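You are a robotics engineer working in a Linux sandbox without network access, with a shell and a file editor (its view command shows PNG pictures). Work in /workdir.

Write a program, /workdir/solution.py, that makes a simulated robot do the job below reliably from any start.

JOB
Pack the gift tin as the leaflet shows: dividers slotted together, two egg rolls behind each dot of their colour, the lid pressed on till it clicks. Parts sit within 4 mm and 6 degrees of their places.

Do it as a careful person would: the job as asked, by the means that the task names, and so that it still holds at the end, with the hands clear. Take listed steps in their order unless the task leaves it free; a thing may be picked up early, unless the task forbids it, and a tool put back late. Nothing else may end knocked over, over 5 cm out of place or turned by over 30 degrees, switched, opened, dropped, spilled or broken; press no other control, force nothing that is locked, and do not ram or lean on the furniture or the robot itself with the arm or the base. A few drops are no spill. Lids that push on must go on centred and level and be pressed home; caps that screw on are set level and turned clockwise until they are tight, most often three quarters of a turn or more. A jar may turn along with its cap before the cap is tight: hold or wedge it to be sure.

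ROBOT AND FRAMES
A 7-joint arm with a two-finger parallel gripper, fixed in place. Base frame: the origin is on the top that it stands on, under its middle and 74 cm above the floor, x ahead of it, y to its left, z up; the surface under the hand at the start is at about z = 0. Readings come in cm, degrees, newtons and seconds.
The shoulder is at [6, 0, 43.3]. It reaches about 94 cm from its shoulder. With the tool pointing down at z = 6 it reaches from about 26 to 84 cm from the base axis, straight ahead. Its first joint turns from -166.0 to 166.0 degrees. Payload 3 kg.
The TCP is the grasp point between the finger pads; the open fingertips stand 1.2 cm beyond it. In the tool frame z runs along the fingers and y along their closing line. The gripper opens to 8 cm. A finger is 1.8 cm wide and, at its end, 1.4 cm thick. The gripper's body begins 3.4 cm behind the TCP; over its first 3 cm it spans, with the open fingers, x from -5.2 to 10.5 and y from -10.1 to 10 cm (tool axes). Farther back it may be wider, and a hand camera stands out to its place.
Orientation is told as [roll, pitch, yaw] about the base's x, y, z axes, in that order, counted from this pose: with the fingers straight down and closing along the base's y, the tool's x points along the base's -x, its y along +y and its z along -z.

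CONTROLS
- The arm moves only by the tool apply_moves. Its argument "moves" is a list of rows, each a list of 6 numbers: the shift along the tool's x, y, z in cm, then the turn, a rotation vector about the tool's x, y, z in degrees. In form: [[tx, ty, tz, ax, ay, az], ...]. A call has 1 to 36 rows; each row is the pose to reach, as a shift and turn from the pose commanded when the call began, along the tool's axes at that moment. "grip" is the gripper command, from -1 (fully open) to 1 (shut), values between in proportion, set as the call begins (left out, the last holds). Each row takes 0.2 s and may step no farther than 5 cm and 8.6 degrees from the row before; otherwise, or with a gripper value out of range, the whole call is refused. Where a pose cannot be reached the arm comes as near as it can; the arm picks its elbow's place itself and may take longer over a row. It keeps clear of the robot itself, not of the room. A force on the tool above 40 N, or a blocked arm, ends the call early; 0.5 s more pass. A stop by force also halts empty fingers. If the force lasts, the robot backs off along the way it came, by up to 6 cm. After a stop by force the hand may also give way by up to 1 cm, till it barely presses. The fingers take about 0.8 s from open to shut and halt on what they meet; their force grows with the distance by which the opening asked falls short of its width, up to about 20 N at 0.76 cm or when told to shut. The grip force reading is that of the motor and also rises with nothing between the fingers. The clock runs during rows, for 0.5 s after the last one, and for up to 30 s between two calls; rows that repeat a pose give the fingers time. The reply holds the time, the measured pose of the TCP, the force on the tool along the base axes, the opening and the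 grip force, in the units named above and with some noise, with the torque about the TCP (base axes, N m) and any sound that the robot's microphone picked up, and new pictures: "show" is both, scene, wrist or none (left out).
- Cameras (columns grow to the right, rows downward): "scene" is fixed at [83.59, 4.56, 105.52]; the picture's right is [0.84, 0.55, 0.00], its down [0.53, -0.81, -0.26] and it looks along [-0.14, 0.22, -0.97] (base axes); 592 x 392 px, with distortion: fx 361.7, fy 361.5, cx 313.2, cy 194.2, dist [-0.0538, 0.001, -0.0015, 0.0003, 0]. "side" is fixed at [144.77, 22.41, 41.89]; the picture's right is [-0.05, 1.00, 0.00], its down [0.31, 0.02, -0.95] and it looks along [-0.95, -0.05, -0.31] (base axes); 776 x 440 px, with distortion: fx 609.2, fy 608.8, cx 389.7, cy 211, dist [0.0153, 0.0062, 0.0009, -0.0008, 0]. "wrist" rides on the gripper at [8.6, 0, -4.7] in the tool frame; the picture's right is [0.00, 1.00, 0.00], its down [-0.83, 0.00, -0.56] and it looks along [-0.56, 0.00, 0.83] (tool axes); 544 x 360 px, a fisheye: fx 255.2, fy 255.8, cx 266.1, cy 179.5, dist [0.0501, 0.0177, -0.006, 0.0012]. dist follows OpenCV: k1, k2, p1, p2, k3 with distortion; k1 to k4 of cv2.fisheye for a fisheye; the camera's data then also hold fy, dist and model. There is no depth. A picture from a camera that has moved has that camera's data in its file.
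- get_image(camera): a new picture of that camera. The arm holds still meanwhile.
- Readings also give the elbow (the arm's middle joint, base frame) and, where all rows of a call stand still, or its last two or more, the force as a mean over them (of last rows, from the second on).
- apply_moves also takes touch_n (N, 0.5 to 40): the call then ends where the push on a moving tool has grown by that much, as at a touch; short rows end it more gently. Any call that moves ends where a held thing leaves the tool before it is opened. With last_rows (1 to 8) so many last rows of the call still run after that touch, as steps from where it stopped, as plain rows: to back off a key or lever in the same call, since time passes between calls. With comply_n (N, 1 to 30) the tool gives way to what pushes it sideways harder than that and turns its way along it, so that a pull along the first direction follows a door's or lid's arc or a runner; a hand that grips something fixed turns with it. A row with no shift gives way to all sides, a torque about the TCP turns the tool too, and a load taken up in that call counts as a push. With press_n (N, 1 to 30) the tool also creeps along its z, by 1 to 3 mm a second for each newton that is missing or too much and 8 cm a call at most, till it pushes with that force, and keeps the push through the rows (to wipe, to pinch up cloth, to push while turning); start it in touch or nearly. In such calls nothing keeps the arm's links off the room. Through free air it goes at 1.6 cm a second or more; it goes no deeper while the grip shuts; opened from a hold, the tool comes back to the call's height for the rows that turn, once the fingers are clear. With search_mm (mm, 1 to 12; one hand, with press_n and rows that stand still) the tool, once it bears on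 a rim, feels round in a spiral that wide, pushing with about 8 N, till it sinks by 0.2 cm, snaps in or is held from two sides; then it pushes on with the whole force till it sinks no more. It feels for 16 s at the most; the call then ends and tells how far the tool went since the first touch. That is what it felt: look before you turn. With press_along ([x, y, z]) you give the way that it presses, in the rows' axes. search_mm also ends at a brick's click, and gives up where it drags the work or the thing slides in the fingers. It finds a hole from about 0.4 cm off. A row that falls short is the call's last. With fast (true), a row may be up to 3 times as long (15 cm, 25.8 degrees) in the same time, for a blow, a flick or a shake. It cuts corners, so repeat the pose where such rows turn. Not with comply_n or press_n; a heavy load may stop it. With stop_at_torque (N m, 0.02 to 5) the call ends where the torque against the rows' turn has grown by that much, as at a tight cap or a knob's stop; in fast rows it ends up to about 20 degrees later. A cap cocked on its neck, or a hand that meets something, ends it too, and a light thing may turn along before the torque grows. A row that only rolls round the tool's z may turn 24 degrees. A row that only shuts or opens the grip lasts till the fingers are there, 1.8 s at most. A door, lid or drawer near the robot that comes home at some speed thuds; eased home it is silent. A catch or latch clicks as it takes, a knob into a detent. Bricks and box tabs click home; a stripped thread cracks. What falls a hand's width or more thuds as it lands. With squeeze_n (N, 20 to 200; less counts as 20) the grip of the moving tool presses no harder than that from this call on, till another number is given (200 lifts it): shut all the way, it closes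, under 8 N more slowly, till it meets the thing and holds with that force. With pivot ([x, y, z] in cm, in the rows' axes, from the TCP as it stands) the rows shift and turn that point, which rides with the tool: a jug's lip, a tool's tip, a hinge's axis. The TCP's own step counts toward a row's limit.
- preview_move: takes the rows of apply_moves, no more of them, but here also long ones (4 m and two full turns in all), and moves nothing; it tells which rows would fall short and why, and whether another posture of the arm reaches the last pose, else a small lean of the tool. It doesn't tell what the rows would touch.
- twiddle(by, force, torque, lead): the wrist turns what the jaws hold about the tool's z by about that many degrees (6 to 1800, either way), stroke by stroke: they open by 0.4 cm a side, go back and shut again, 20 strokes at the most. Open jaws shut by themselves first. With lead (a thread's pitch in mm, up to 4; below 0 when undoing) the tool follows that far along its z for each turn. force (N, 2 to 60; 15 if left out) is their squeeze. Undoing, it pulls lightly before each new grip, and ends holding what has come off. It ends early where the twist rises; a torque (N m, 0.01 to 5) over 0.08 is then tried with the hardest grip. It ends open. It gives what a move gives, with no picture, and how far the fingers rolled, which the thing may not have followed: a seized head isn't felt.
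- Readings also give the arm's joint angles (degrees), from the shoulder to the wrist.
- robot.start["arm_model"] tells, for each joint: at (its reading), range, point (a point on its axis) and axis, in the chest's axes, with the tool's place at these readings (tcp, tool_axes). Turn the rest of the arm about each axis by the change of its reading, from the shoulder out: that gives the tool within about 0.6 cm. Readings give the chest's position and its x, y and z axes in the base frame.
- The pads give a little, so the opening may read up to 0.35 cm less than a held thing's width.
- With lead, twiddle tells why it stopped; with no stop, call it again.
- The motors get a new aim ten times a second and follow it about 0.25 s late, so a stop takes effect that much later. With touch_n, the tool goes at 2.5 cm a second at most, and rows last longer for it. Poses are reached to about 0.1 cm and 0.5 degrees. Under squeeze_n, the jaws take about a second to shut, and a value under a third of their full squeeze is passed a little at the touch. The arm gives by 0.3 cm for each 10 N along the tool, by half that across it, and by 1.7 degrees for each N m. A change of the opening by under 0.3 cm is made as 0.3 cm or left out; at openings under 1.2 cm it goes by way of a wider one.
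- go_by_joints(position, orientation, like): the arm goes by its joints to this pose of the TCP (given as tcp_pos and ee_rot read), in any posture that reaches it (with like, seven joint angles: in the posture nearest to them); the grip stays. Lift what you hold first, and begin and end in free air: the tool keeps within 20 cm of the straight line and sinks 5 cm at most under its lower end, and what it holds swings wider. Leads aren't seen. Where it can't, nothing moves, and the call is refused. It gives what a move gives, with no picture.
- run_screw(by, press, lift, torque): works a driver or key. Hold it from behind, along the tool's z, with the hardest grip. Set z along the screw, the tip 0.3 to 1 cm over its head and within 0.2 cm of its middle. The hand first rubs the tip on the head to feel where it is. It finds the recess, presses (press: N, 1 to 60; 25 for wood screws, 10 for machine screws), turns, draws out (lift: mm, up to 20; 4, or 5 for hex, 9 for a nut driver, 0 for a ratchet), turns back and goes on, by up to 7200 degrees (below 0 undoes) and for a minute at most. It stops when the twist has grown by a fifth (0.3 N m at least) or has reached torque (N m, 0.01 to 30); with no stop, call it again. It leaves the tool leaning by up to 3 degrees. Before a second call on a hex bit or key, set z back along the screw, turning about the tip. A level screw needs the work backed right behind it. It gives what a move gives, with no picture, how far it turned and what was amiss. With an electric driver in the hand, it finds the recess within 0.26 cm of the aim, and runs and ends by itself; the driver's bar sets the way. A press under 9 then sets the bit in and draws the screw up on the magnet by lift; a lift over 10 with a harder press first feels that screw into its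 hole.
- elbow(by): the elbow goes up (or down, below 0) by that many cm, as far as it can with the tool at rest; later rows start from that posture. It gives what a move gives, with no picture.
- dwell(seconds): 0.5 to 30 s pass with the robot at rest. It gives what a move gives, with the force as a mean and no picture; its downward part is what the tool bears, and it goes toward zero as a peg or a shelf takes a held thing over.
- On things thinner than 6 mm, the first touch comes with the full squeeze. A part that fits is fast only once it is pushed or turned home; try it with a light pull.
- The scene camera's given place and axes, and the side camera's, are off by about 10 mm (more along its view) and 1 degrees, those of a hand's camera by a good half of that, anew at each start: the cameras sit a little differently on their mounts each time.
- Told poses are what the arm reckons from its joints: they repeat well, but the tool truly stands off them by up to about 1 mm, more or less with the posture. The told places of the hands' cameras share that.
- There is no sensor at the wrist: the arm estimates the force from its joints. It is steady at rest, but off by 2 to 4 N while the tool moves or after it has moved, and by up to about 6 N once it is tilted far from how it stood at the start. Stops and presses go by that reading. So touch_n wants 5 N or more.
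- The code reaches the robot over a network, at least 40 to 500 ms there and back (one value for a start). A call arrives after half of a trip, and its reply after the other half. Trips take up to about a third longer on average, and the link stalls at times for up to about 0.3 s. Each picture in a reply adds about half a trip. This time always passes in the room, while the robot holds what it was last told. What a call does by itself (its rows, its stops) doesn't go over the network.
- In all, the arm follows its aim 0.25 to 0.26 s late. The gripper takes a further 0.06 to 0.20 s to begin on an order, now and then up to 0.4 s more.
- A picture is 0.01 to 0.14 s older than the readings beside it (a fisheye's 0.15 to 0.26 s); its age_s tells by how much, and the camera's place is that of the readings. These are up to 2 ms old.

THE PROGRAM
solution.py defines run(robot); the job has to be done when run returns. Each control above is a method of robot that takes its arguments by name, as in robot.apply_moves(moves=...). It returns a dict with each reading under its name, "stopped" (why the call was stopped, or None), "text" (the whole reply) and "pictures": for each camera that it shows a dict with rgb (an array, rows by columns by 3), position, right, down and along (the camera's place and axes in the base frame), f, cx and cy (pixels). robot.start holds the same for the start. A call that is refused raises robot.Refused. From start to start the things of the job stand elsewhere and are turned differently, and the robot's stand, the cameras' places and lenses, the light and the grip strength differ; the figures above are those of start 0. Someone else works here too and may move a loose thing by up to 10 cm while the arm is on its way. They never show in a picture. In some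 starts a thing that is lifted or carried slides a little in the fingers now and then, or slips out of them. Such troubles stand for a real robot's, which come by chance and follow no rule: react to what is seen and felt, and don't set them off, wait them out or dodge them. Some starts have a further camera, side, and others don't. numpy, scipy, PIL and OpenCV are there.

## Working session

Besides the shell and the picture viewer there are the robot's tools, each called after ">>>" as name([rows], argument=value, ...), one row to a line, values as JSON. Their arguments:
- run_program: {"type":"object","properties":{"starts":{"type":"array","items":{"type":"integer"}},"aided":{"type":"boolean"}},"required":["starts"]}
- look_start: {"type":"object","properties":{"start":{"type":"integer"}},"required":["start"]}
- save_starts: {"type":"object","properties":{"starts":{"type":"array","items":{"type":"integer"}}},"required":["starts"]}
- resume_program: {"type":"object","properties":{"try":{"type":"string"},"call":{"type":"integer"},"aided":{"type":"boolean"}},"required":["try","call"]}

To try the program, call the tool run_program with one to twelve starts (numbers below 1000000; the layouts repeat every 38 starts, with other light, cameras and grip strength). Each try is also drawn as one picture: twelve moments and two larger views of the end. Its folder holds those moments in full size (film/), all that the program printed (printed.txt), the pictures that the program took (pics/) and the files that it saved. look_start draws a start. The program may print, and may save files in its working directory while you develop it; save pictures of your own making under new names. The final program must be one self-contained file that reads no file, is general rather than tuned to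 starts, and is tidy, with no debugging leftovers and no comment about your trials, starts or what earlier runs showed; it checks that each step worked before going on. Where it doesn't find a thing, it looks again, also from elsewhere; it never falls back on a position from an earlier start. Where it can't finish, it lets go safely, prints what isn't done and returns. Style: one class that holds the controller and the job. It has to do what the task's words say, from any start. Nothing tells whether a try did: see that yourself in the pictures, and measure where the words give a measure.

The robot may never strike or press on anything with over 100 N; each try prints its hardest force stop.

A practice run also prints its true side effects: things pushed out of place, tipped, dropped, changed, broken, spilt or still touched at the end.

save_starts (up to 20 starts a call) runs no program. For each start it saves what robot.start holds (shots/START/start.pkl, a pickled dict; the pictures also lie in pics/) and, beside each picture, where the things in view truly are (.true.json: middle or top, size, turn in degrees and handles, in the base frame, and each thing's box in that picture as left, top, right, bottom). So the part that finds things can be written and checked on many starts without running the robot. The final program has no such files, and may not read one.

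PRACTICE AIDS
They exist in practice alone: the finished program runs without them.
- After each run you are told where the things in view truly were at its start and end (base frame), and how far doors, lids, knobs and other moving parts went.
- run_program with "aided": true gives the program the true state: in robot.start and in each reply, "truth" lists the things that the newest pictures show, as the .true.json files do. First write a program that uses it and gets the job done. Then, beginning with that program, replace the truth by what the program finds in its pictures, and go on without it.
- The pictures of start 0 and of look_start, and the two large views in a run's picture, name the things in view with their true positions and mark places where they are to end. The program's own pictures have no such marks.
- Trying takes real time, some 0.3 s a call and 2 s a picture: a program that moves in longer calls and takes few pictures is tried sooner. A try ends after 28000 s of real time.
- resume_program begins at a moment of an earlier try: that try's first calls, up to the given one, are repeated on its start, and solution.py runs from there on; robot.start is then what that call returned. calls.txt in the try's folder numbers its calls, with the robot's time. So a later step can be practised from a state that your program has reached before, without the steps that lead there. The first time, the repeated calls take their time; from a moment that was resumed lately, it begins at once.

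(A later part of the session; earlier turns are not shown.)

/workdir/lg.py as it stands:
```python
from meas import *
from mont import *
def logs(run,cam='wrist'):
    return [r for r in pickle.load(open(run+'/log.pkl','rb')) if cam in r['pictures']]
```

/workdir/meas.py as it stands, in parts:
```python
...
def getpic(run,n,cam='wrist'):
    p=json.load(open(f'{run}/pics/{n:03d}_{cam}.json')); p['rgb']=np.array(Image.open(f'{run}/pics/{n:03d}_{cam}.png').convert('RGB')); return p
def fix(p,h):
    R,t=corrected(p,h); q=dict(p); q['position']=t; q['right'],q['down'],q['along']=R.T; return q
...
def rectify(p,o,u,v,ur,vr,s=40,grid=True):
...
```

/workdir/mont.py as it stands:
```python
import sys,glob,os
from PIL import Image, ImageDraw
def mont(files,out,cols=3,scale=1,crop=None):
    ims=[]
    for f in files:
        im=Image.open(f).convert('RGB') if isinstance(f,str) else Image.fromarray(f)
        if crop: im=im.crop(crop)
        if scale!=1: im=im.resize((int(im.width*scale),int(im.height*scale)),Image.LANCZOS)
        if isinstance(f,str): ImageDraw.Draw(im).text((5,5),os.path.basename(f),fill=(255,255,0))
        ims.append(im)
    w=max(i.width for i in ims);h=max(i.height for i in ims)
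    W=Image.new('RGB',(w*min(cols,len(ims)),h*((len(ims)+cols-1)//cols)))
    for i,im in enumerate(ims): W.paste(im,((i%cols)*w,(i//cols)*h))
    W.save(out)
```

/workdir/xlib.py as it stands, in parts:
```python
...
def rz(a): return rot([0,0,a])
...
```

View /workdir/runs/006_start0/film.png

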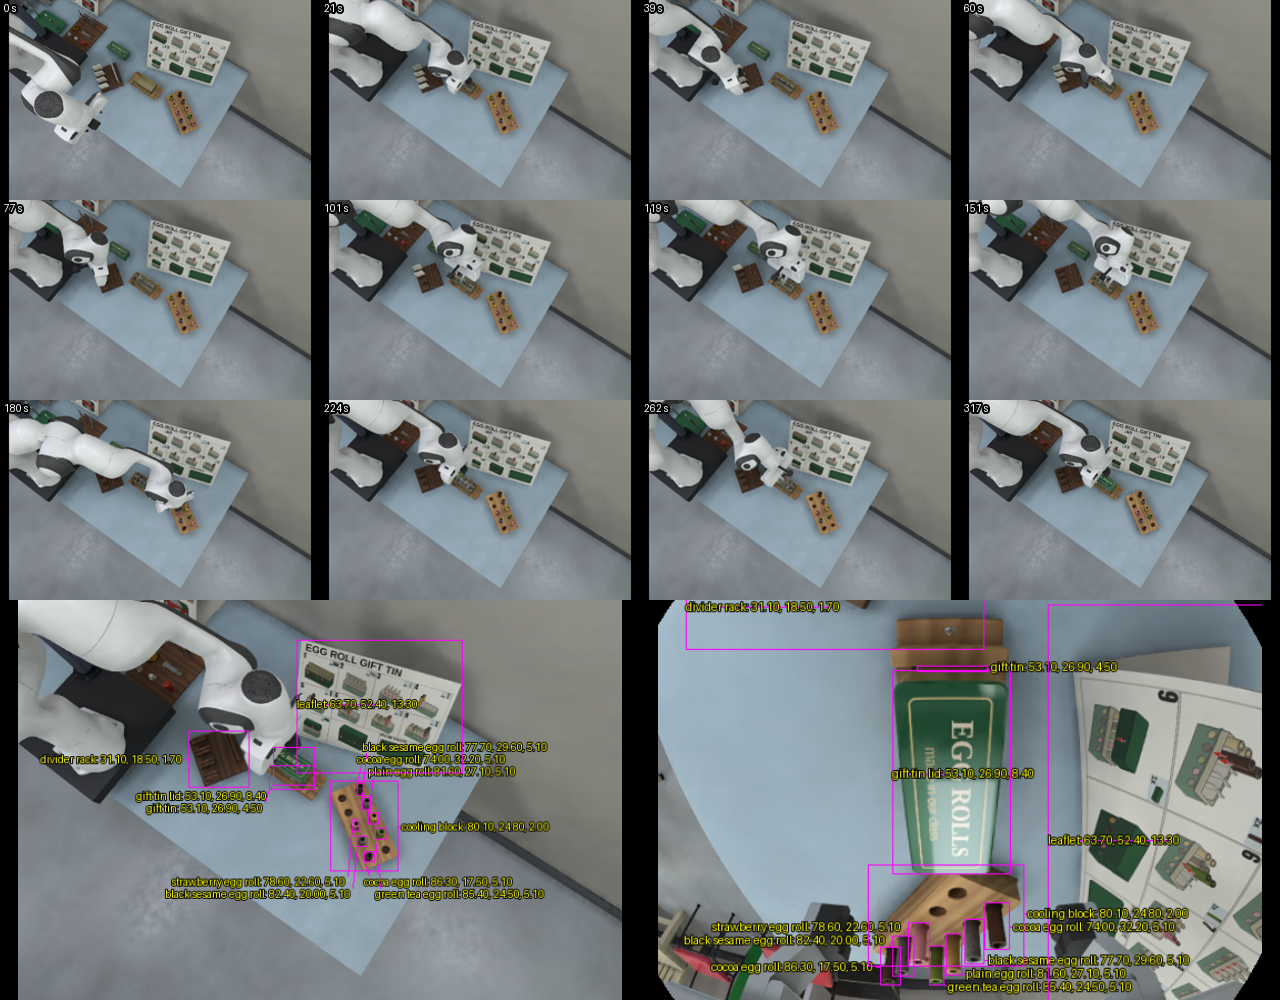

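```bash
cd /workdir; sed -n '165,290p' v/p.txt | grep -v "err\|5.1\] " | cut -c1-170
```

```text
go [55.08 26.96 22.  ] 171.1 [55.05, 26.97, 21.93] [-0.1, 19.9, 0.0] F [-0.1, 1.9, 0.0] w 1.27 0.1
grip 3.4 172.2 [55.05, 26.97, 22.0] [-0.1, 19.9, 0.0] F [0.0, 1.7, -0.5] w 3.37 0.1
jgo [74.7 25.1 16. ] 174.0 [74.74, 25.05, 16.02] [-0.2, 0.3, -33.1] F [0.3, -0.7, 0.0] w 3.37 0.1 [22.4, 52.8, -3.1, 78.5, 3.5, 49.1, 51.3]
go [74.7 25.1  8.8] 176.9 [74.67, 25.03, 8.81] [-0.1, 0.2, -33.0] F [1.3, -0.4, 0.0] w 3.37 0.0
grip 0 179.9 [74.7, 25.05, 8.9] [-0.1, 0.2, -33.0] F [0.8, -0.9, 1.8] w 0.95 20.4
go [74.7 25.1 20. ] 183.1 [74.72, 25.08, 20.0] [-0.1, 0.2, -33.0] F [0.7, -0.2, -0.7] w 0.7 20.0
   TRUTH plain egg roll [74.7, 25.1, 16.2] -78.0 0 [11.9, 20.4]
jgo [47.72 28.28 21.  ] 186.8 [47.66, 28.31, 21.04] [-0.2, 0.1, -0.3] F [1.6, 0.7, -1.2] w 0.68 20.3 [32.8, 15.1, 1.3, 136.6, -0.8, 28.5, 35.1]
go [47.72 28.28 19.1 ] 187.8 [47.71, 28.32, 19.05] [-0.2, 0.2, -0.4] F [-0.3, -0.2, 0.1] w 0.68 20.1
   TRUTH plain egg roll [47.7, 28.3, 15.2] -45.0 0 [11.0, 19.5]
go [47.75 28.13 18.33] 189.2 [47.77, 28.1, 18.34] [0.1, -0.3, 0.1] F [0.7, -0.9, 0.4] w 0.68 19.6
go [47.71 28.21 17.56] 190.4 [47.71, 28.21, 17.52] [-0.2, 0.2, -0.4] F [0.7, 0.0, 0.7] w 0.68 20.1
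go [47.74 28.17 16.02] 192.0 [47.77, 28.2, 16.07] [0.1, -0.2, -0.4] F [0.9, 0.9, 0.1] w 0.68 20.0
go [47.7  28.15 13.93] 194.0 [47.7, 28.15, 13.95] [0.1, -0.2, -0.4] F [0.7, -1.0, 0.4] w 0.68 19.8
go [47.74 28.17 11.25] 196.1 [47.78, 28.16, 11.32] [-0.4, -0.1, 0.1] F [0.8, -0.2, 0.8] w 0.68 19.7
   TRUTH plain egg roll [47.8, 28.1, 7.5] -45.0 1 [3.2, 11.7]
grip 3 197.7 [47.77, 28.15, 11.29] [-0.4, -0.1, 0.1] F [0.2, 0.2, -0.1] w 2.98 0.0
go [47.72 28.28 18.  ] 199.2 [47.69, 28.3, 18.01] [0.0, 0.0, -0.3] F [0.9, -0.1, -0.4] w 2.98 0.0
   TRUTH plain egg roll [47.8, 28.1, 5.8] -45.0 0 [1.5, 10.0]
go [47.72 28.28 22.  ] 201.5 [47.71, 28.3, 21.96] [0.0, -0.1, -0.3] F [0.7, 0.4, -1.3] w 2.98 0.1
grip 3.4 202.7 [47.72, 28.33, 22.05] [0.0, -0.1, -0.3] F [0.5, 0.1, -1.4] w 3.38 0.1
jgo [70.9 27.6 16. ] 204.8 [70.91, 27.58, 16.0] [-0.1, 0.2, -32.9] F [0.8, 0.2, -0.5] w 3.38 0.1 [25.7, 48.0, -3.2, 87.5, 3.6, 44.8, 53.9]
go [70.9 27.6  8.8] 207.7 [70.87, 27.6, 8.76] [0.0, 0.2, -32.9] F [0.0, 0.1, -1.0] w 3.38 0.1
grip 2.3 210.5 [70.87, 27.6, 8.78] [0.0, 0.2, -32.9] F [-0.1, 0.1, -1.0] w 2.28 0.0
grip 1.95 211.5 [70.87, 27.6, 8.78] [0.0, 0.2, -32.9] F [0.0, 0.1, -0.9] w 1.99 0.3
grip 1.6 213.3 [70.87, 27.6, 8.77] [0.0, 0.2, -32.9] F [0.0, 0.1, -0.9] w 1.72 2.8
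go [70.9 27.6 20. ] 216.6 [70.84, 27.58, 19.98] [-0.1, 0.2, -32.9] F [0.4, -0.5, -0.2] w 1.72 3.1
   TRUTH green tea egg roll [70.9, 27.5, 16.2] 65.0 0 [12.0, 20.5]
jgo [50.35 28.27 21.  ] 219.9 [50.4, 28.29, 21.01] [0.0, 0.2, 0.1] F [1.4, 0.3, -1.5] w 1.72 3.0 [33.1, 17.9, -0.6, 132.1, 0.5, 30.2, 32.0]
go [50.35 28.27 19.1 ] 220.9 [50.37, 28.31, 19.12] [0.0, 0.2, 0.0] F [1.0, 0.7, 0.0] w 1.72 2.9
   TRUTH plain egg roll [47.8, 28.1, 5.8] -45.0 0 [1.5, 10.0]
   TRUTH green tea egg roll [50.4, 28.3, 15.4] 98.0 0 [11.1, 19.6]
go [50.32 28.14 18.28] 222.5 [50.33, 28.16, 18.28] [0.2, -0.2, -0.6] F [0.7, -0.9, 0.1] w 1.72 2.6
go [50.33 28.17 17.61] 223.7 [50.34, 28.13, 17.63] [-0.2, -0.4, -0.1] F [0.5, -1.0, 0.6] w 1.72 3.0
go [50.33 28.22 15.98] 225.5 [50.33, 28.21, 16.0] [-0.1, 0.3, 0.0] F [0.4, 0.2, 0.0] w 1.72 3.2
go [50.34 28.2  13.99] 227.2 [50.37, 28.21, 14.0] [-0.2, -0.4, 0.0] F [1.0, -0.6, 0.5] w 1.72 2.8
go [50.31 28.17 11.29] 229.4 [50.31, 28.21, 11.23] [0.0, -0.1, -0.4] F [0.6, -0.2, -0.5] w 1.72 2.8
   TRUTH plain egg roll [47.8, 28.1, 5.8] -45.0 0 [1.5, 10.0]
   TRUTH green tea egg roll [50.3, 28.2, 7.5] 98.0 0 [3.2, 11.7]
grip 3 230.8 [50.31, 28.21, 11.23] [0.0, -0.1, -0.4] F [0.7, -0.4, -0.4] w 3.02 0.1
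go [50.35 28.27 18.  ] 232.3 [50.39, 28.25, 18.01] [0.0, -0.1, -0.4] F [0.5, -0.4, -0.7] w 3.02 0.0
   TRUTH plain egg roll [47.8, 28.1, 5.8] -45.0 0 [1.5, 10.0]
   TRUTH green tea egg roll [50.3, 28.2, 5.8] 100.0 0 [1.5, 10.0]
go [50.35 28.27 22.  ] 234.6 [50.37, 28.25, 21.95] [0.0, -0.2, -0.4] F [1.1, 0.4, -0.3] w 3.02 0.1
grip 3.4 235.6 [50.37, 28.25, 21.94] [0.0, -0.1, -0.4] F [1.2, 0.5, -0.4] w 3.42 0.1
jgo [89.2 22.  16. ] 241.2 [89.17, 22.01, 16.02] [-0.1, 28.0, -165.2] F [2.0, -0.1, 0.1] w 3.42 0.1 [8.0, 71.6, 11.4, 54.4, -17.8, 27.2, -172.0]
go [89.2 22.   8.8] 244.1 [89.19, 21.99, 8.85] [-0.1, 28.0, -165.2] F [1.4, 0.6, -1.0] w 3.42 0.0
grip 0 246.9 [89.19, 21.98, 8.85] [-0.1, 28.0, -165.2] F [1.4, 0.7, -0.9] w 1.06 20.0
go [89.2 22.  20. ] 250.3 [89.18, 21.98, 20.01] [-0.1, 28.0, -165.2] F [0.9, 0.4, -1.2] w 0.91 20.7
jgo [52.98 28.26 21.  ] 254.9 [52.92, 28.26, 21.0] [0.0, 27.9, -179.9] F [2.5, -1.8, -1.9] w 0.91 19.2 [77.1, 27.0, -43.7, 141.1, -10.9, -3.5, -128.8]
go [52.98 28.26 19.1 ] 255.8 [52.98, 28.28, 19.1] [0.0, 28.0, -179.9] F [1.3, -0.6, 0.4] w 0.91 19.8
   TRUTH plain egg roll [47.8, 28.1, 5.8] -45.0 0 [1.5, 10.0]
   TRUTH green tea egg roll [50.3, 28.2, 5.8] 100.0 0 [1.5, 10.0]
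go [52.97 28.15 18.3 ] 257.5 [52.98, 28.16, 18.3] [0.0, 27.9, -179.9] F [0.8, -0.8, -0.5] w 0.91 20.0
go [52.96 28.15 17.59] 258.7 [52.99, 28.16, 17.58] [0.0, 28.0, 179.6] F [2.1, 0.0, -0.9] w 0.91 20.0
go [52.94 28.16 16.01] 260.3 [52.94, 28.16, 16.01] [0.2, 28.6, -179.8] F [0.3, -0.5, -0.2] w 0.91 20.0
go [52.97 28.16 14.  ] 262.2 [52.95, 28.13, 14.01] [0.1, 27.9, -179.9] F [1.4, -0.6, -0.7] w 0.91 20.0
go [52.98 28.2  11.29] 264.4 [53.0, 28.25, 11.32] [0.1, 27.9, 179.5] F [1.5, -1.7, -0.7] w 0.91 19.8
   TRUTH plain egg roll [47.8, 28.1, 5.8] -45.0 0 [1.5, 10.0]
   TRUTH green tea egg roll [50.3, 28.2, 5.8] 100.0 0 [1.5, 10.0]
grip 3 266.4 [53.0, 28.25, 11.31] [0.1, 27.9, 179.5] F [1.2, -1.8, -0.5] w 3.01 0.1
go [52.98 28.26 18.  ] 267.9 [52.92, 28.26, 18.04] [0.0, 28.0, -179.9] F [1.5, -1.4, -1.6] w 3.01 0.1
   TRUTH plain egg roll [47.8, 28.1, 5.8] -45.0 0 [1.5, 10.0]
   TRUTH green tea egg roll [50.3, 28.2, 5.8] 100.0 0 [1.5, 10.0]
grip 8 270.8 [52.92, 28.26, 18.02] [0.1, 28.0, -179.9] F [1.5, -1.3, -1.6] w 8.0 0.0
go [52.98 28.26 24.  ] 272.0 [52.96, 28.27, 23.98] [0.1, 28.0, -179.9] F [1.1, 0.0, -0.6] w 8.0 0.1
jgo [25.5 36.  16. ] 277.0 [25.48, 36.02, 16.04] [0.0, -0.3, 0.0] F [1.3, -1.2, -1.1] w 8.0 0.1 [76.4, 13.6, -12.3, 153.3, 11.0, 13.5, 53.8]
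go [25.5 36.   9. ] 278.3 [25.45, 36.02, 9.01] [-0.2, 0.1, 0.0] F [-0.7, -0.3, -0.2] w 8.0 0.0
go [25.5 36.   2.9] 281.2 [25.48, 35.98, 2.88] [-0.2, 0.1, 0.0] F [-0.1, -0.6, 0.3] w 8.0 0.0
grip 0 284.4 [25.49, 35.98, 2.9] [-0.1, 0.0, 0.0] F [0.4, -0.3, -0.4] w 5.87 19.5
go [25.5 36.  20. ] 288.3 [25.51, 35.97, 20.01] [-0.2, 0.1, 0.0] F [0.9, 0.3, -0.1] w 5.87 19.7
   TRUTH gift tin lid [25.5, 36.0, 19.3] 0.0 0 [17.1, 21.4]
jgo [52.97 26.96 20.  ] 291.8 [52.98, 26.95, 19.96] [0.0, 0.0, -0.2] F [1.4, -1.4, -0.8] w 5.87 20.2 [31.0, 21.1, -1.1, 129.0, 0.7, 29.9, 29.6]
go [52.97 26.96 14.7 ] 293.2 [52.96, 27.01, 14.69] [0.0, -0.1, -0.2] F [0.1, 0.4, -0.8] w 5.87 19.5
   TRUTH gift tin lid [53.0, 27.0, 13.9] 0.0 0 [11.8, 16.1]
go [52.96 26.82 13.91] 294.9 [52.91, 26.8, 13.91] [0.0, -0.1, -0.2] F [0.7, 0.6, -1.4] w 5.87 19.9
go [53.   26.9  13.19] 296.0 [52.97, 26.85, 13.2] [0.0, -0.1, -0.2] F [1.1, 0.2, -0.9] w 5.87 19.4
go [52.97 26.92 11.99] 297.6 [52.97, 26.96, 12.0] [0.0, -0.1, -0.2] F [0.2, -0.5, -0.7] w 5.87 20.1
go [52.95 26.83 10.99] 299.0 [52.93, 26.87, 11.03] [0.0, -0.1, -0.2] F [0.8, 0.0, -0.8] w 5.87 20.3
   TRUTH gift tin lid [53.0, 26.8, 10.3] 0.0 0 [8.1, 12.5]
```

```bash
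cd /workdir; python3 - <<'E'
from lg import *
L=logs('runs/006_start0'); print(' '.join(f"{i}:{r['name']}" for i,r in enumerate(L)))
n=[i for i,r in enumerate(L) if r['name'] in('tinS','atR','heldR','doneR','heldD','atD')]
n=[n[i] for i in (0,1,2,3,4,5,9,10,11,12,13)]+[[i for i,r in enumerate(L) if r['name']=='hover'][-1]]
mont([L[i]['pictures']['wrist']['rgb'] for i in n],'v/a.png',4,1.15,(90,0,450,360))
E
```

```text
0:hover 1:in 2:doneL 3:tinL 4:tinL 5:preS 6:atS 7:heldS 8:hover 9:in 10:doneS 11:pushS 12:preS 13:atS 14:heldS 15:hover 16:in 17:doneS 18:preS 19:atS 20:heldS 21:hover 22:in 23:doneS 24:preS 25:atS 26:heldS 27:hover 28:in 29:doneS 30:tinS 31:tinS 32:tinS 33:preR 34:atR 35:gripR 36:heldR 37:hover 38:in 39:doneR 40:preR 41:atR 42:gripR 43:heldR 44:hover 45:in 46:doneR 47:preR 48:atR 49:gripR 50:heldR 51:hover 52:in 53:doneR 54:preD 55:atD 56:gripD 57:heldD 58:hover 59:in 60:inD 61:inD 62:inD 63:inD 64:inD 65:inD 66:inD 67:inD 68:doneD
```

View /workdir/v/a.png

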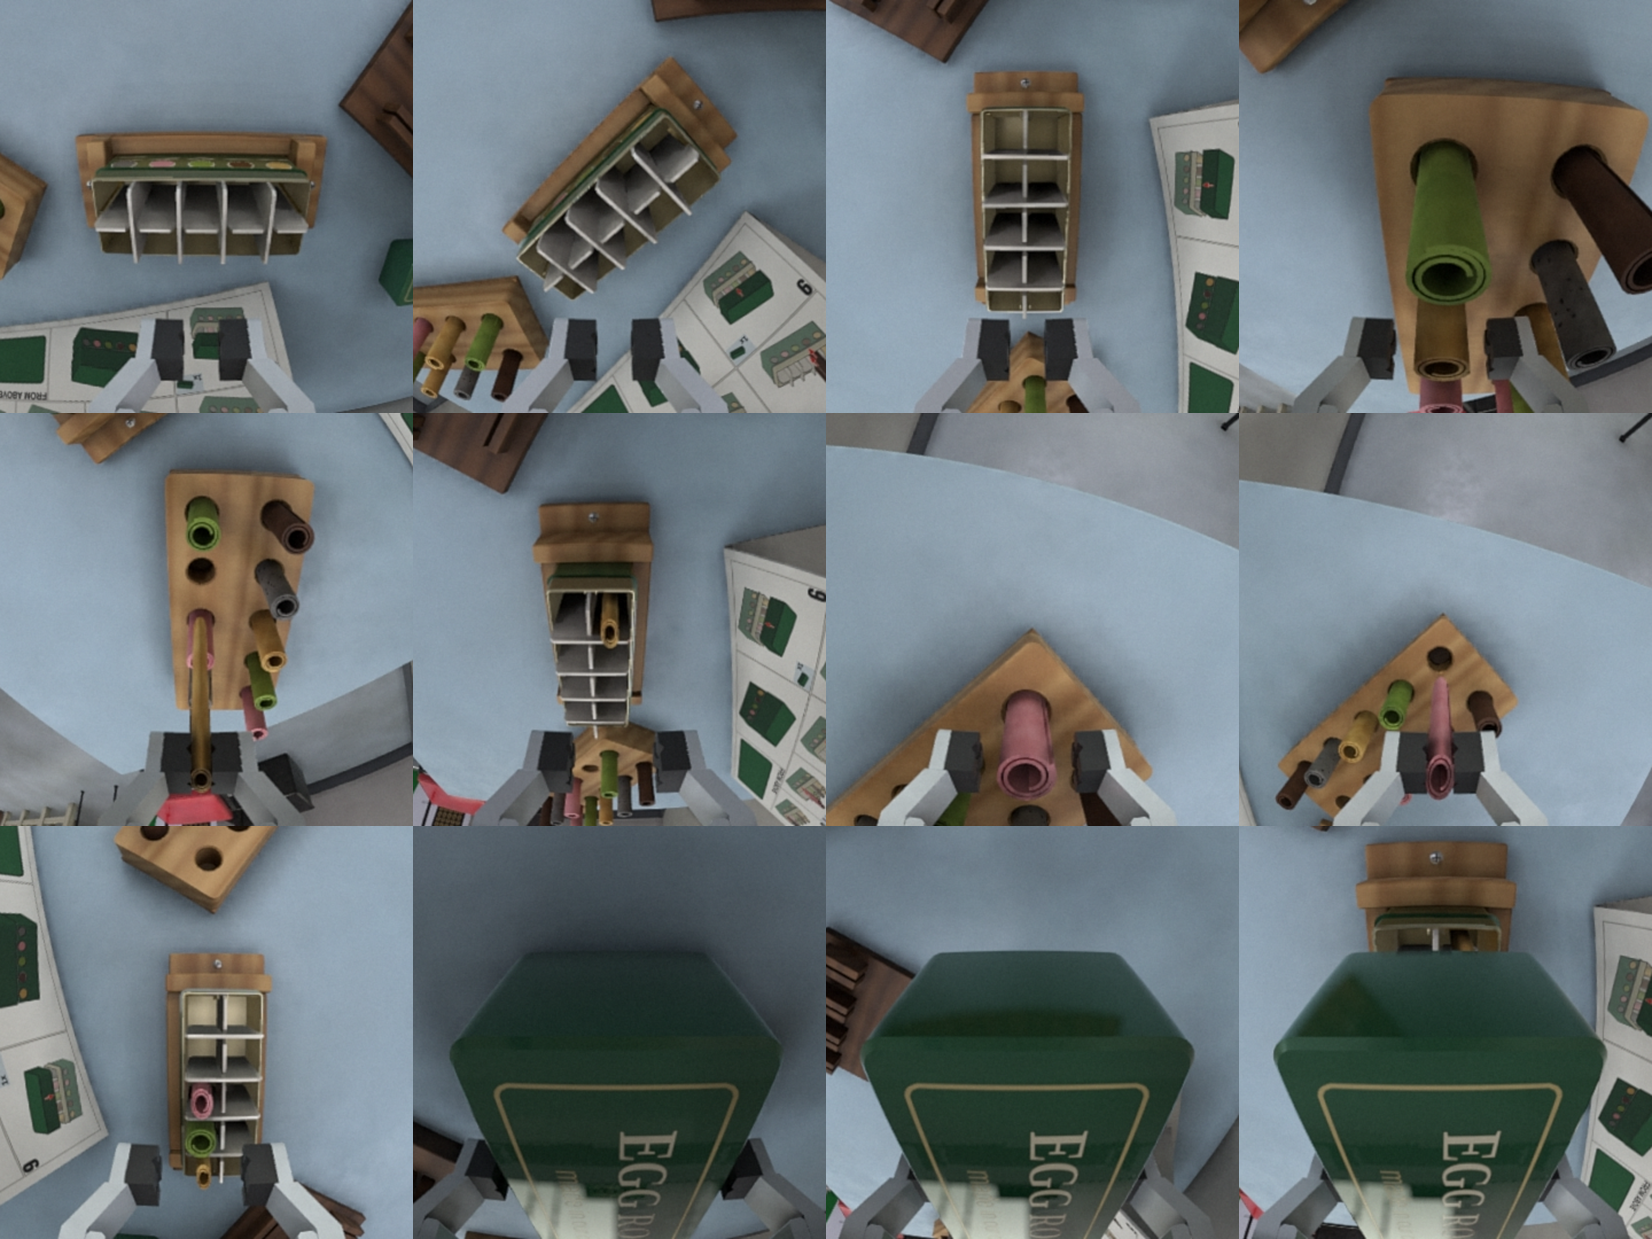

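```bash
cd /workdir; python3 - <<'E'
from lg import *
run='runs/004_start0';h=np.array([0.025,-0.62,-0.62,0.46,0.3,0.05])
G=lambda n:fix(getpic(run,n),h)
L=logs('runs/006_start0'); H=lambda i:fix(L[i]['pictures']['wrist'],h)
o=np.array([29.15,15.6,0]);R=rz(-33.3)
ims=[rectify(G(40),o+[0,0,1.2],R[:,0],R[:,1],(-10,10),(-6,12),30),rectify(H(26),o+[0,0,3.4],R[:,0],R[:,1],(-10,10),(-6,12),30),rectify(G(37),o+R@[0,8.4,0],R[:,0],[0,0,1],(-8,8),(0,10),38)]
o=np.array([80.05,24.82,0]);R=rz(-33.3)
ims+=[rectify(G(64),o+[0,0,4],R[:,0],R[:,1],(-13.5,13.5),(-7,7),22),rectify(G(62),o+R@[0,-5.3,0],R[:,0],[0,0,1],(-13.5,13.5),(-1,10),22),rectify(G(51),[25.5,36,4.3],[1,0,0],[0,1,0],(-8,8),(-4,4),38)]
mont(ims,'v/a.png',3)
E
```

```text
(no output)
```

View /workdir/v/a.png

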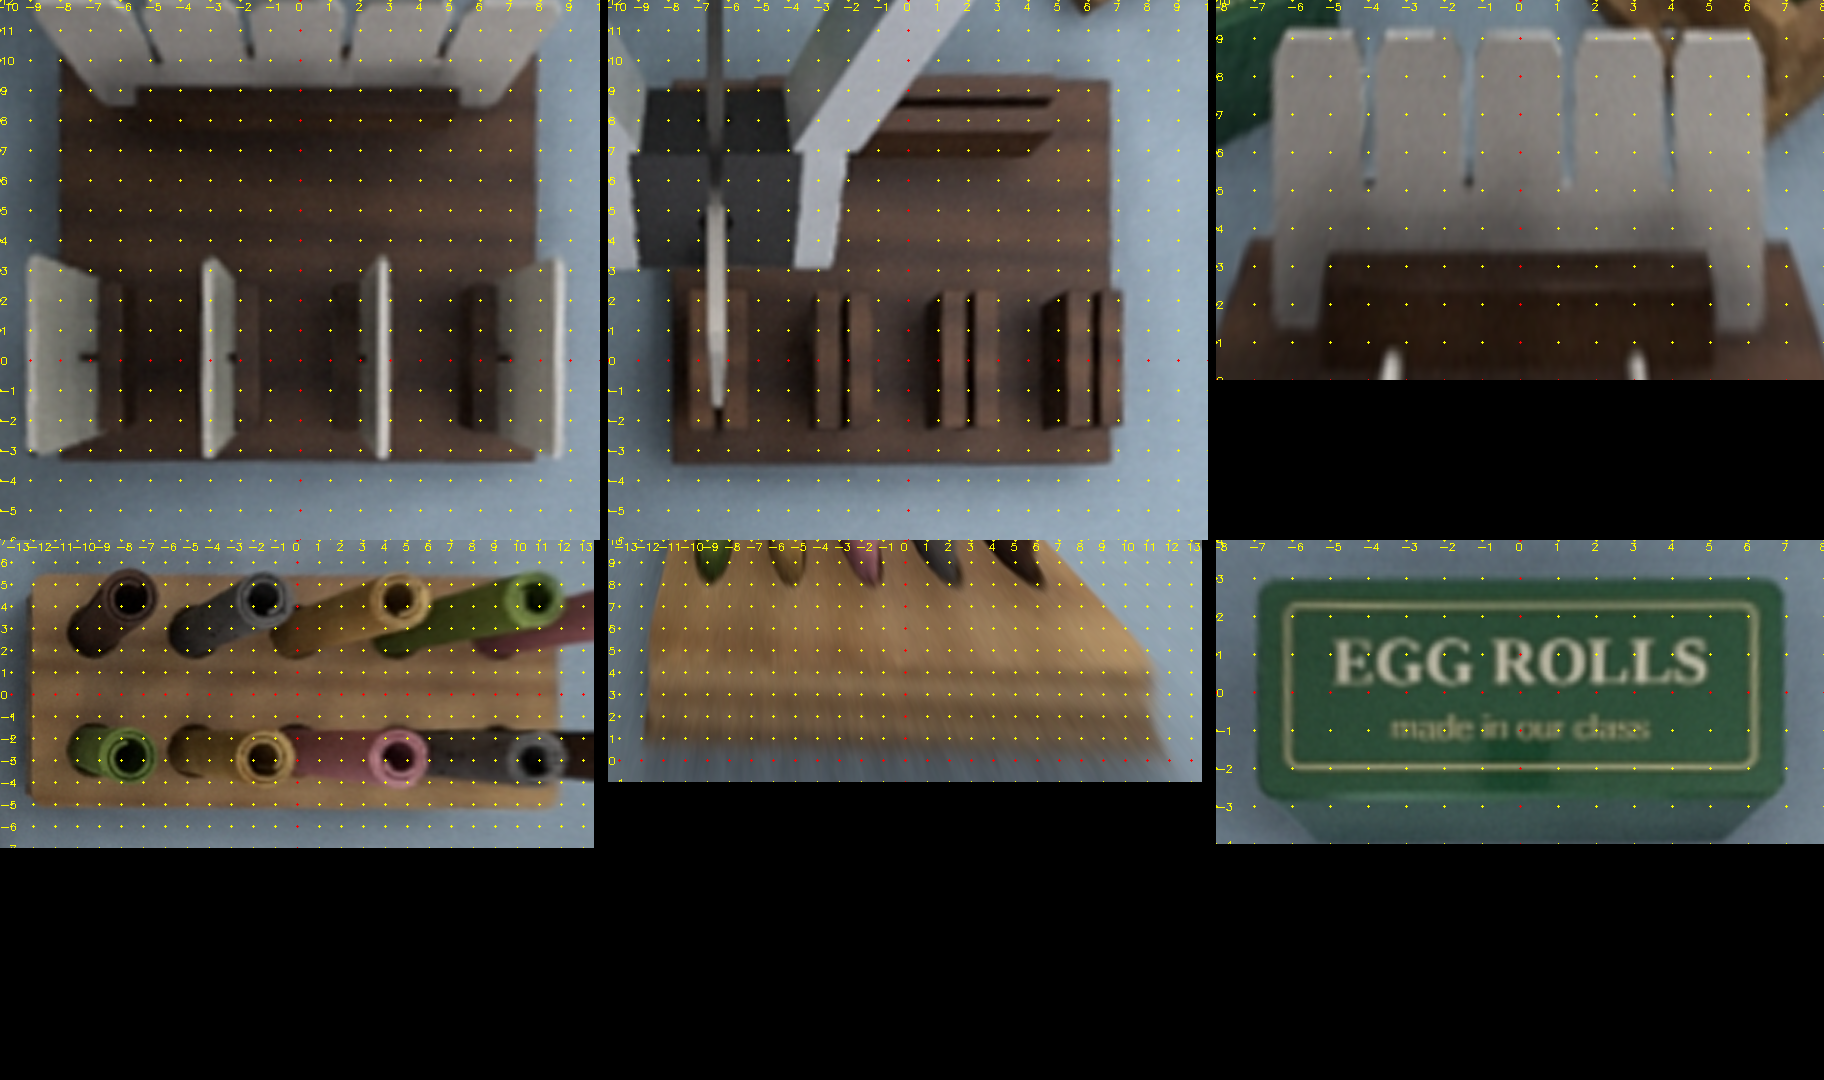

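```bash
cd /workdir; ls; cat geo.py kin.py ba.py meas.py lg.py mont.py sh.py tru.py
```

```text
ba.py
geo.py
kin.py
lg.py
meas.py
mont.py
pics
runs
sh.py
shots
solution.py
start0
tru.py
v
xlib.py
import numpy as np, cv2
from scipy.spatial.transform import Rotation as Rot
R0=np.diag([-1.,1,-1])
def rot(v): return Rot.from_rotvec(np.radians(v)).as_matrix()
def rz(a): return rot([0,0,a])
def camRt(p): return np.array([p['right'],p['down'],p['along']]).T, np.array(p['position'],float)
def proj(p,P,R=None,t=None):
    if R is None: R,t=camRt(p)
    Q=(np.asarray(P,float)-t)@R; k=p['dist']
    if p['model']=='fisheye':
        r=np.hypot(Q[...,0],Q[...,1])+1e-12; th=np.arctan2(r,Q[...,2]); t2=th*th
        s=th*(1+t2*(k[0]+t2*(k[1]+t2*(k[2]+t2*k[3]))))/r; x=Q[...,0]*s; y=Q[...,1]*s
    else:
        a=Q[...,0]/Q[...,2]; b=Q[...,1]/Q[...,2]; r2=a*a+b*b; s=1+r2*(k[0]+r2*(k[1]+r2*k[4]))
        x=a*s+2*k[2]*a*b+k[3]*(r2+2*a*a); y=b*s+k[2]*(r2+2*b*b)+2*k[3]*a*b
    return np.stack([p['f']*x+p['cx'],p['fy']*y+p['cy']],-1)
def ray(p,uv,R=None):
    if R is None: R,_=camRt(p)
    uv=np.asarray(uv,float).reshape(-1,1,2); K=np.array([[p['f'],0,p['cx']],[0,p['fy'],p['cy']],[0,0,1]])
    if p['model']=='fisheye': n=cv2.fisheye.undistortPoints(uv,K,np.array(p['dist'],float))
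    else: n=cv2.undistortPoints(uv,K,np.array(p['dist'],float))
    d=np.c_[n[:,0],np.ones(len(n))]@R.T
    return d/np.linalg.norm(d,axis=1,keepdims=True)
def back(p,uv,z):
    d=ray(p,uv); t=np.array(p['position']); return t+d*((z-t[2])/d[:,2:3])
from geo import *
def fk_model(am,q):
    R=np.eye(3);t=np.zeros(3)
    for pt,ax,a0,a in zip(am['point'],am['axis'],am['at'],q):
        ax=np.array(ax)/np.linalg.norm(ax);Q=rot(ax*(a-a0)); t=t+R@(pt-Q@pt); R=R@Q
    return R@am['tcp']+t+[0,0,43.3], R@np.array(am['tool_axes']).T
def fk(q):
    R=np.eye(3);p=np.array([6,0,43.3]);z=np.array([0,0,1.]);y=np.array([0,1.,0])
    R=R@rot(z*q[0])@rot(y*q[1])@rot(z*q[2]); p=p+R@[8.25,0,31.6]
    R=R@rot(y*q[3]); p=p+R@[-8.25,0,38.4]
    R=R@rot(z*q[4])@rot(y*q[5]); p=p+R@[-8.8,0,20.7]
    R=R@rot(z*q[6])
    return p,R
import pickle,sys,itertools
from geo import *
from scipy.optimize import least_squares
def load(run):
    L=pickle.load(open(run+'/log.pkl','rb'))
    return [r for r in L if 'wrist' in r['pictures']]
def ortho(R):
    u,_,v=np.linalg.svd(R); return u@v
def corrected(p,h):
    R,t=camRt(p); R=ortho(R)
    return R@rot(h[3:]), t+R@h[:3]
def calibrate(P,verbose=True):
    sift=cv2.SIFT_create(contrastThreshold=0.02); F=[]
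    for p in P:
        g=cv2.cvtColor(p['rgb'],cv2.COLOR_RGB2GRAY); m=np.full(g.shape,255,np.uint8); m[265:,60:190]=0; m[265:,340:470]=0; m[335:]=0
        k,d=sift.detectAndCompute(g,m); F.append((np.array([q.pt for q in k])-0.25,d))
    bf=cv2.BFMatcher(); M=[]
    for i,j in itertools.combinations(range(len(P)),2):
        mm=[a for a,b in bf.knnMatch(F[i][1],F[j][1],k=2) if a.distance<0.7*b.distance]
        if len(mm)<6 or np.linalg.norm(P[i]['position']-P[j]['position'])<3: continue
        a=ray(P[i],F[i][0][[m.queryIdx for m in mm]],np.eye(3)); b=ray(P[j],F[j][0][[m.trainIdx for m in mm]],np.eye(3))
        M.append((i,j,a,b))
    def res(h):
        C=[corrected(p,h) for p in P]; out=[]
        for i,j,a,b in M:
            A=a@C[i][0].T;B=b@C[j][0].T;t=C[j][1]-C[i][1]; na=np.cross(t,A);nb=np.cross(t,B)
            out.append((na*B).sum(1)/np.sqrt((na**2).sum(1)+(nb**2).sum(1))*255)
        return np.concatenate(out)
    h=np.zeros(6)
    for s in (3,1,0.4):
        h=least_squares(res,h,loss='cauchy',f_scale=s).x
    r=res(h)
    if verbose: print(len(r),'h',h.round(3),'med',np.median(abs(r)),'before',np.median(abs(res(np.zeros(6)))))
    return h
if __name__=='__main__':
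    L=load(sys.argv[1]); P=[r['pictures']['wrist'] for r in L]
    h=calibrate(P); calibrate(P[:11]); calibrate(P[11:]); calibrate(P[::2]); calibrate(P[1::2])
    for r in L[:8]:
        p=r['pictures']['wrist']; R,t=camRt(p); Rt=Rot.from_euler('xyz',r['st']['ee_rot'],degrees=True).as_matrix()@R0
        print((Rt.T@(t-r['st']['tcp_pos'])).round(2),(Rt.T@R).round(4).ravel())
    print([k for k in L[0]])
from ba import *
import json
from PIL import Image
def getpic(run,n,cam='wrist'):
    p=json.load(open(f'{run}/pics/{n:03d}_{cam}.json')); p['rgb']=np.array(Image.open(f'{run}/pics/{n:03d}_{cam}.png').convert('RGB')); return p
def fix(p,h):
    R,t=corrected(p,h); q=dict(p); q['position']=t; q['right'],q['down'],q['along']=R.T; return q
def tri(obs):
    A=np.zeros((3,3));b=np.zeros(3);L=[]
    for p,uv in obs:
        d=ray(p,uv)[0];M=np.eye(3)-np.outer(d,d);A+=M;b+=M@p['position'];L.append((M,p['position']))
    X=np.linalg.solve(A,b); return X,max(np.linalg.norm(M@(X-t)) for M,t in L)
def rectify(p,o,u,v,ur,vr,s=40,grid=True):
    a=np.arange(ur[0],ur[1],1/s);b=np.arange(vr[1],vr[0],-1/s)
    P=np.array(o)+a[None,:,None]*np.array(u)+b[:,None,None]*np.array(v)
    uv=proj(p,P).astype(np.float32); im=cv2.remap(p['rgb'],uv[...,0],uv[...,1],cv2.INTER_CUBIC)
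    if grid:
        for i in range(int(np.ceil(ur[0])),int(ur[1])+1):
            for j in range(int(np.ceil(vr[0])),int(vr[1])+1):
                c=(int(round((i-ur[0])*s)),int(round((vr[1]-j)*s))); cv2.circle(im,c,1,(255,0,0) if i==0 or j==0 else (255,255,0),-1)
            cv2.putText(im,str(i),(int((i-ur[0])*s)-5,10),0,.35,(255,255,0))
        for j in range(int(np.ceil(vr[0])),int(vr[1])+1): cv2.putText(im,str(j),(0,int((vr[1]-j)*s)+4),0,.35,(255,255,0))
    return im
from meas import *
from mont import *
def logs(run,cam='wrist'):
    return [r for r in pickle.load(open(run+'/log.pkl','rb')) if cam in r['pictures']]
import sys,glob,os
from PIL import Image, ImageDraw
def mont(files,out,cols=3,scale=1,crop=None):
    ims=[]
    for f in files:
        im=Image.open(f).convert('RGB') if isinstance(f,str) else Image.fromarray(f)
        if crop: im=im.crop(crop)
        if scale!=1: im=im.resize((int(im.width*scale),int(im.height*scale)),Image.LANCZOS)
        if isinstance(f,str): ImageDraw.Draw(im).text((5,5),os.path.basename(f),fill=(255,255,0))
        ims.append(im)
    w=max(i.width for i in ims);h=max(i.height for i in ims)
    W=Image.new('RGB',(w*min(cols,len(ims)),h*((len(ims)+cols-1)//cols)))
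    for i,im in enumerate(ims): W.paste(im,((i%cols)*w,(i//cols)*h))
    W.save(out)
import sys,re
t=open(sys.argv[1]+'/printed.txt').read().splitlines()
for l in t:
    if l.startswith('go') or l.startswith('grip') or l.startswith('jgo'):
        if not l.startswith('jgo'): l=re.sub(r' \[[-\d\., ]{30,}\] ',' ',l)
        l=l.replace(' None','').replace(' {}','').replace('the force on the tool changed by as much as was asked; the commanded pose now lies on the row\'s line, as far along as the tool got','touch')
    print(l[:230])
import json,pickle,numpy as np
def truth(s):
    T={}
    for c in ['scene','side','wrist']:
        for t in json.load(open(f'/workdir/shots/{s}/pics/000_{c}.true.json'))['things']:
            T[(t['name'],tuple(t['centre']))]=t
    return list(T.values())
def start(s): return pickle.load(open(f'/workdir/shots/{s}/start.pkl','rb'))
```

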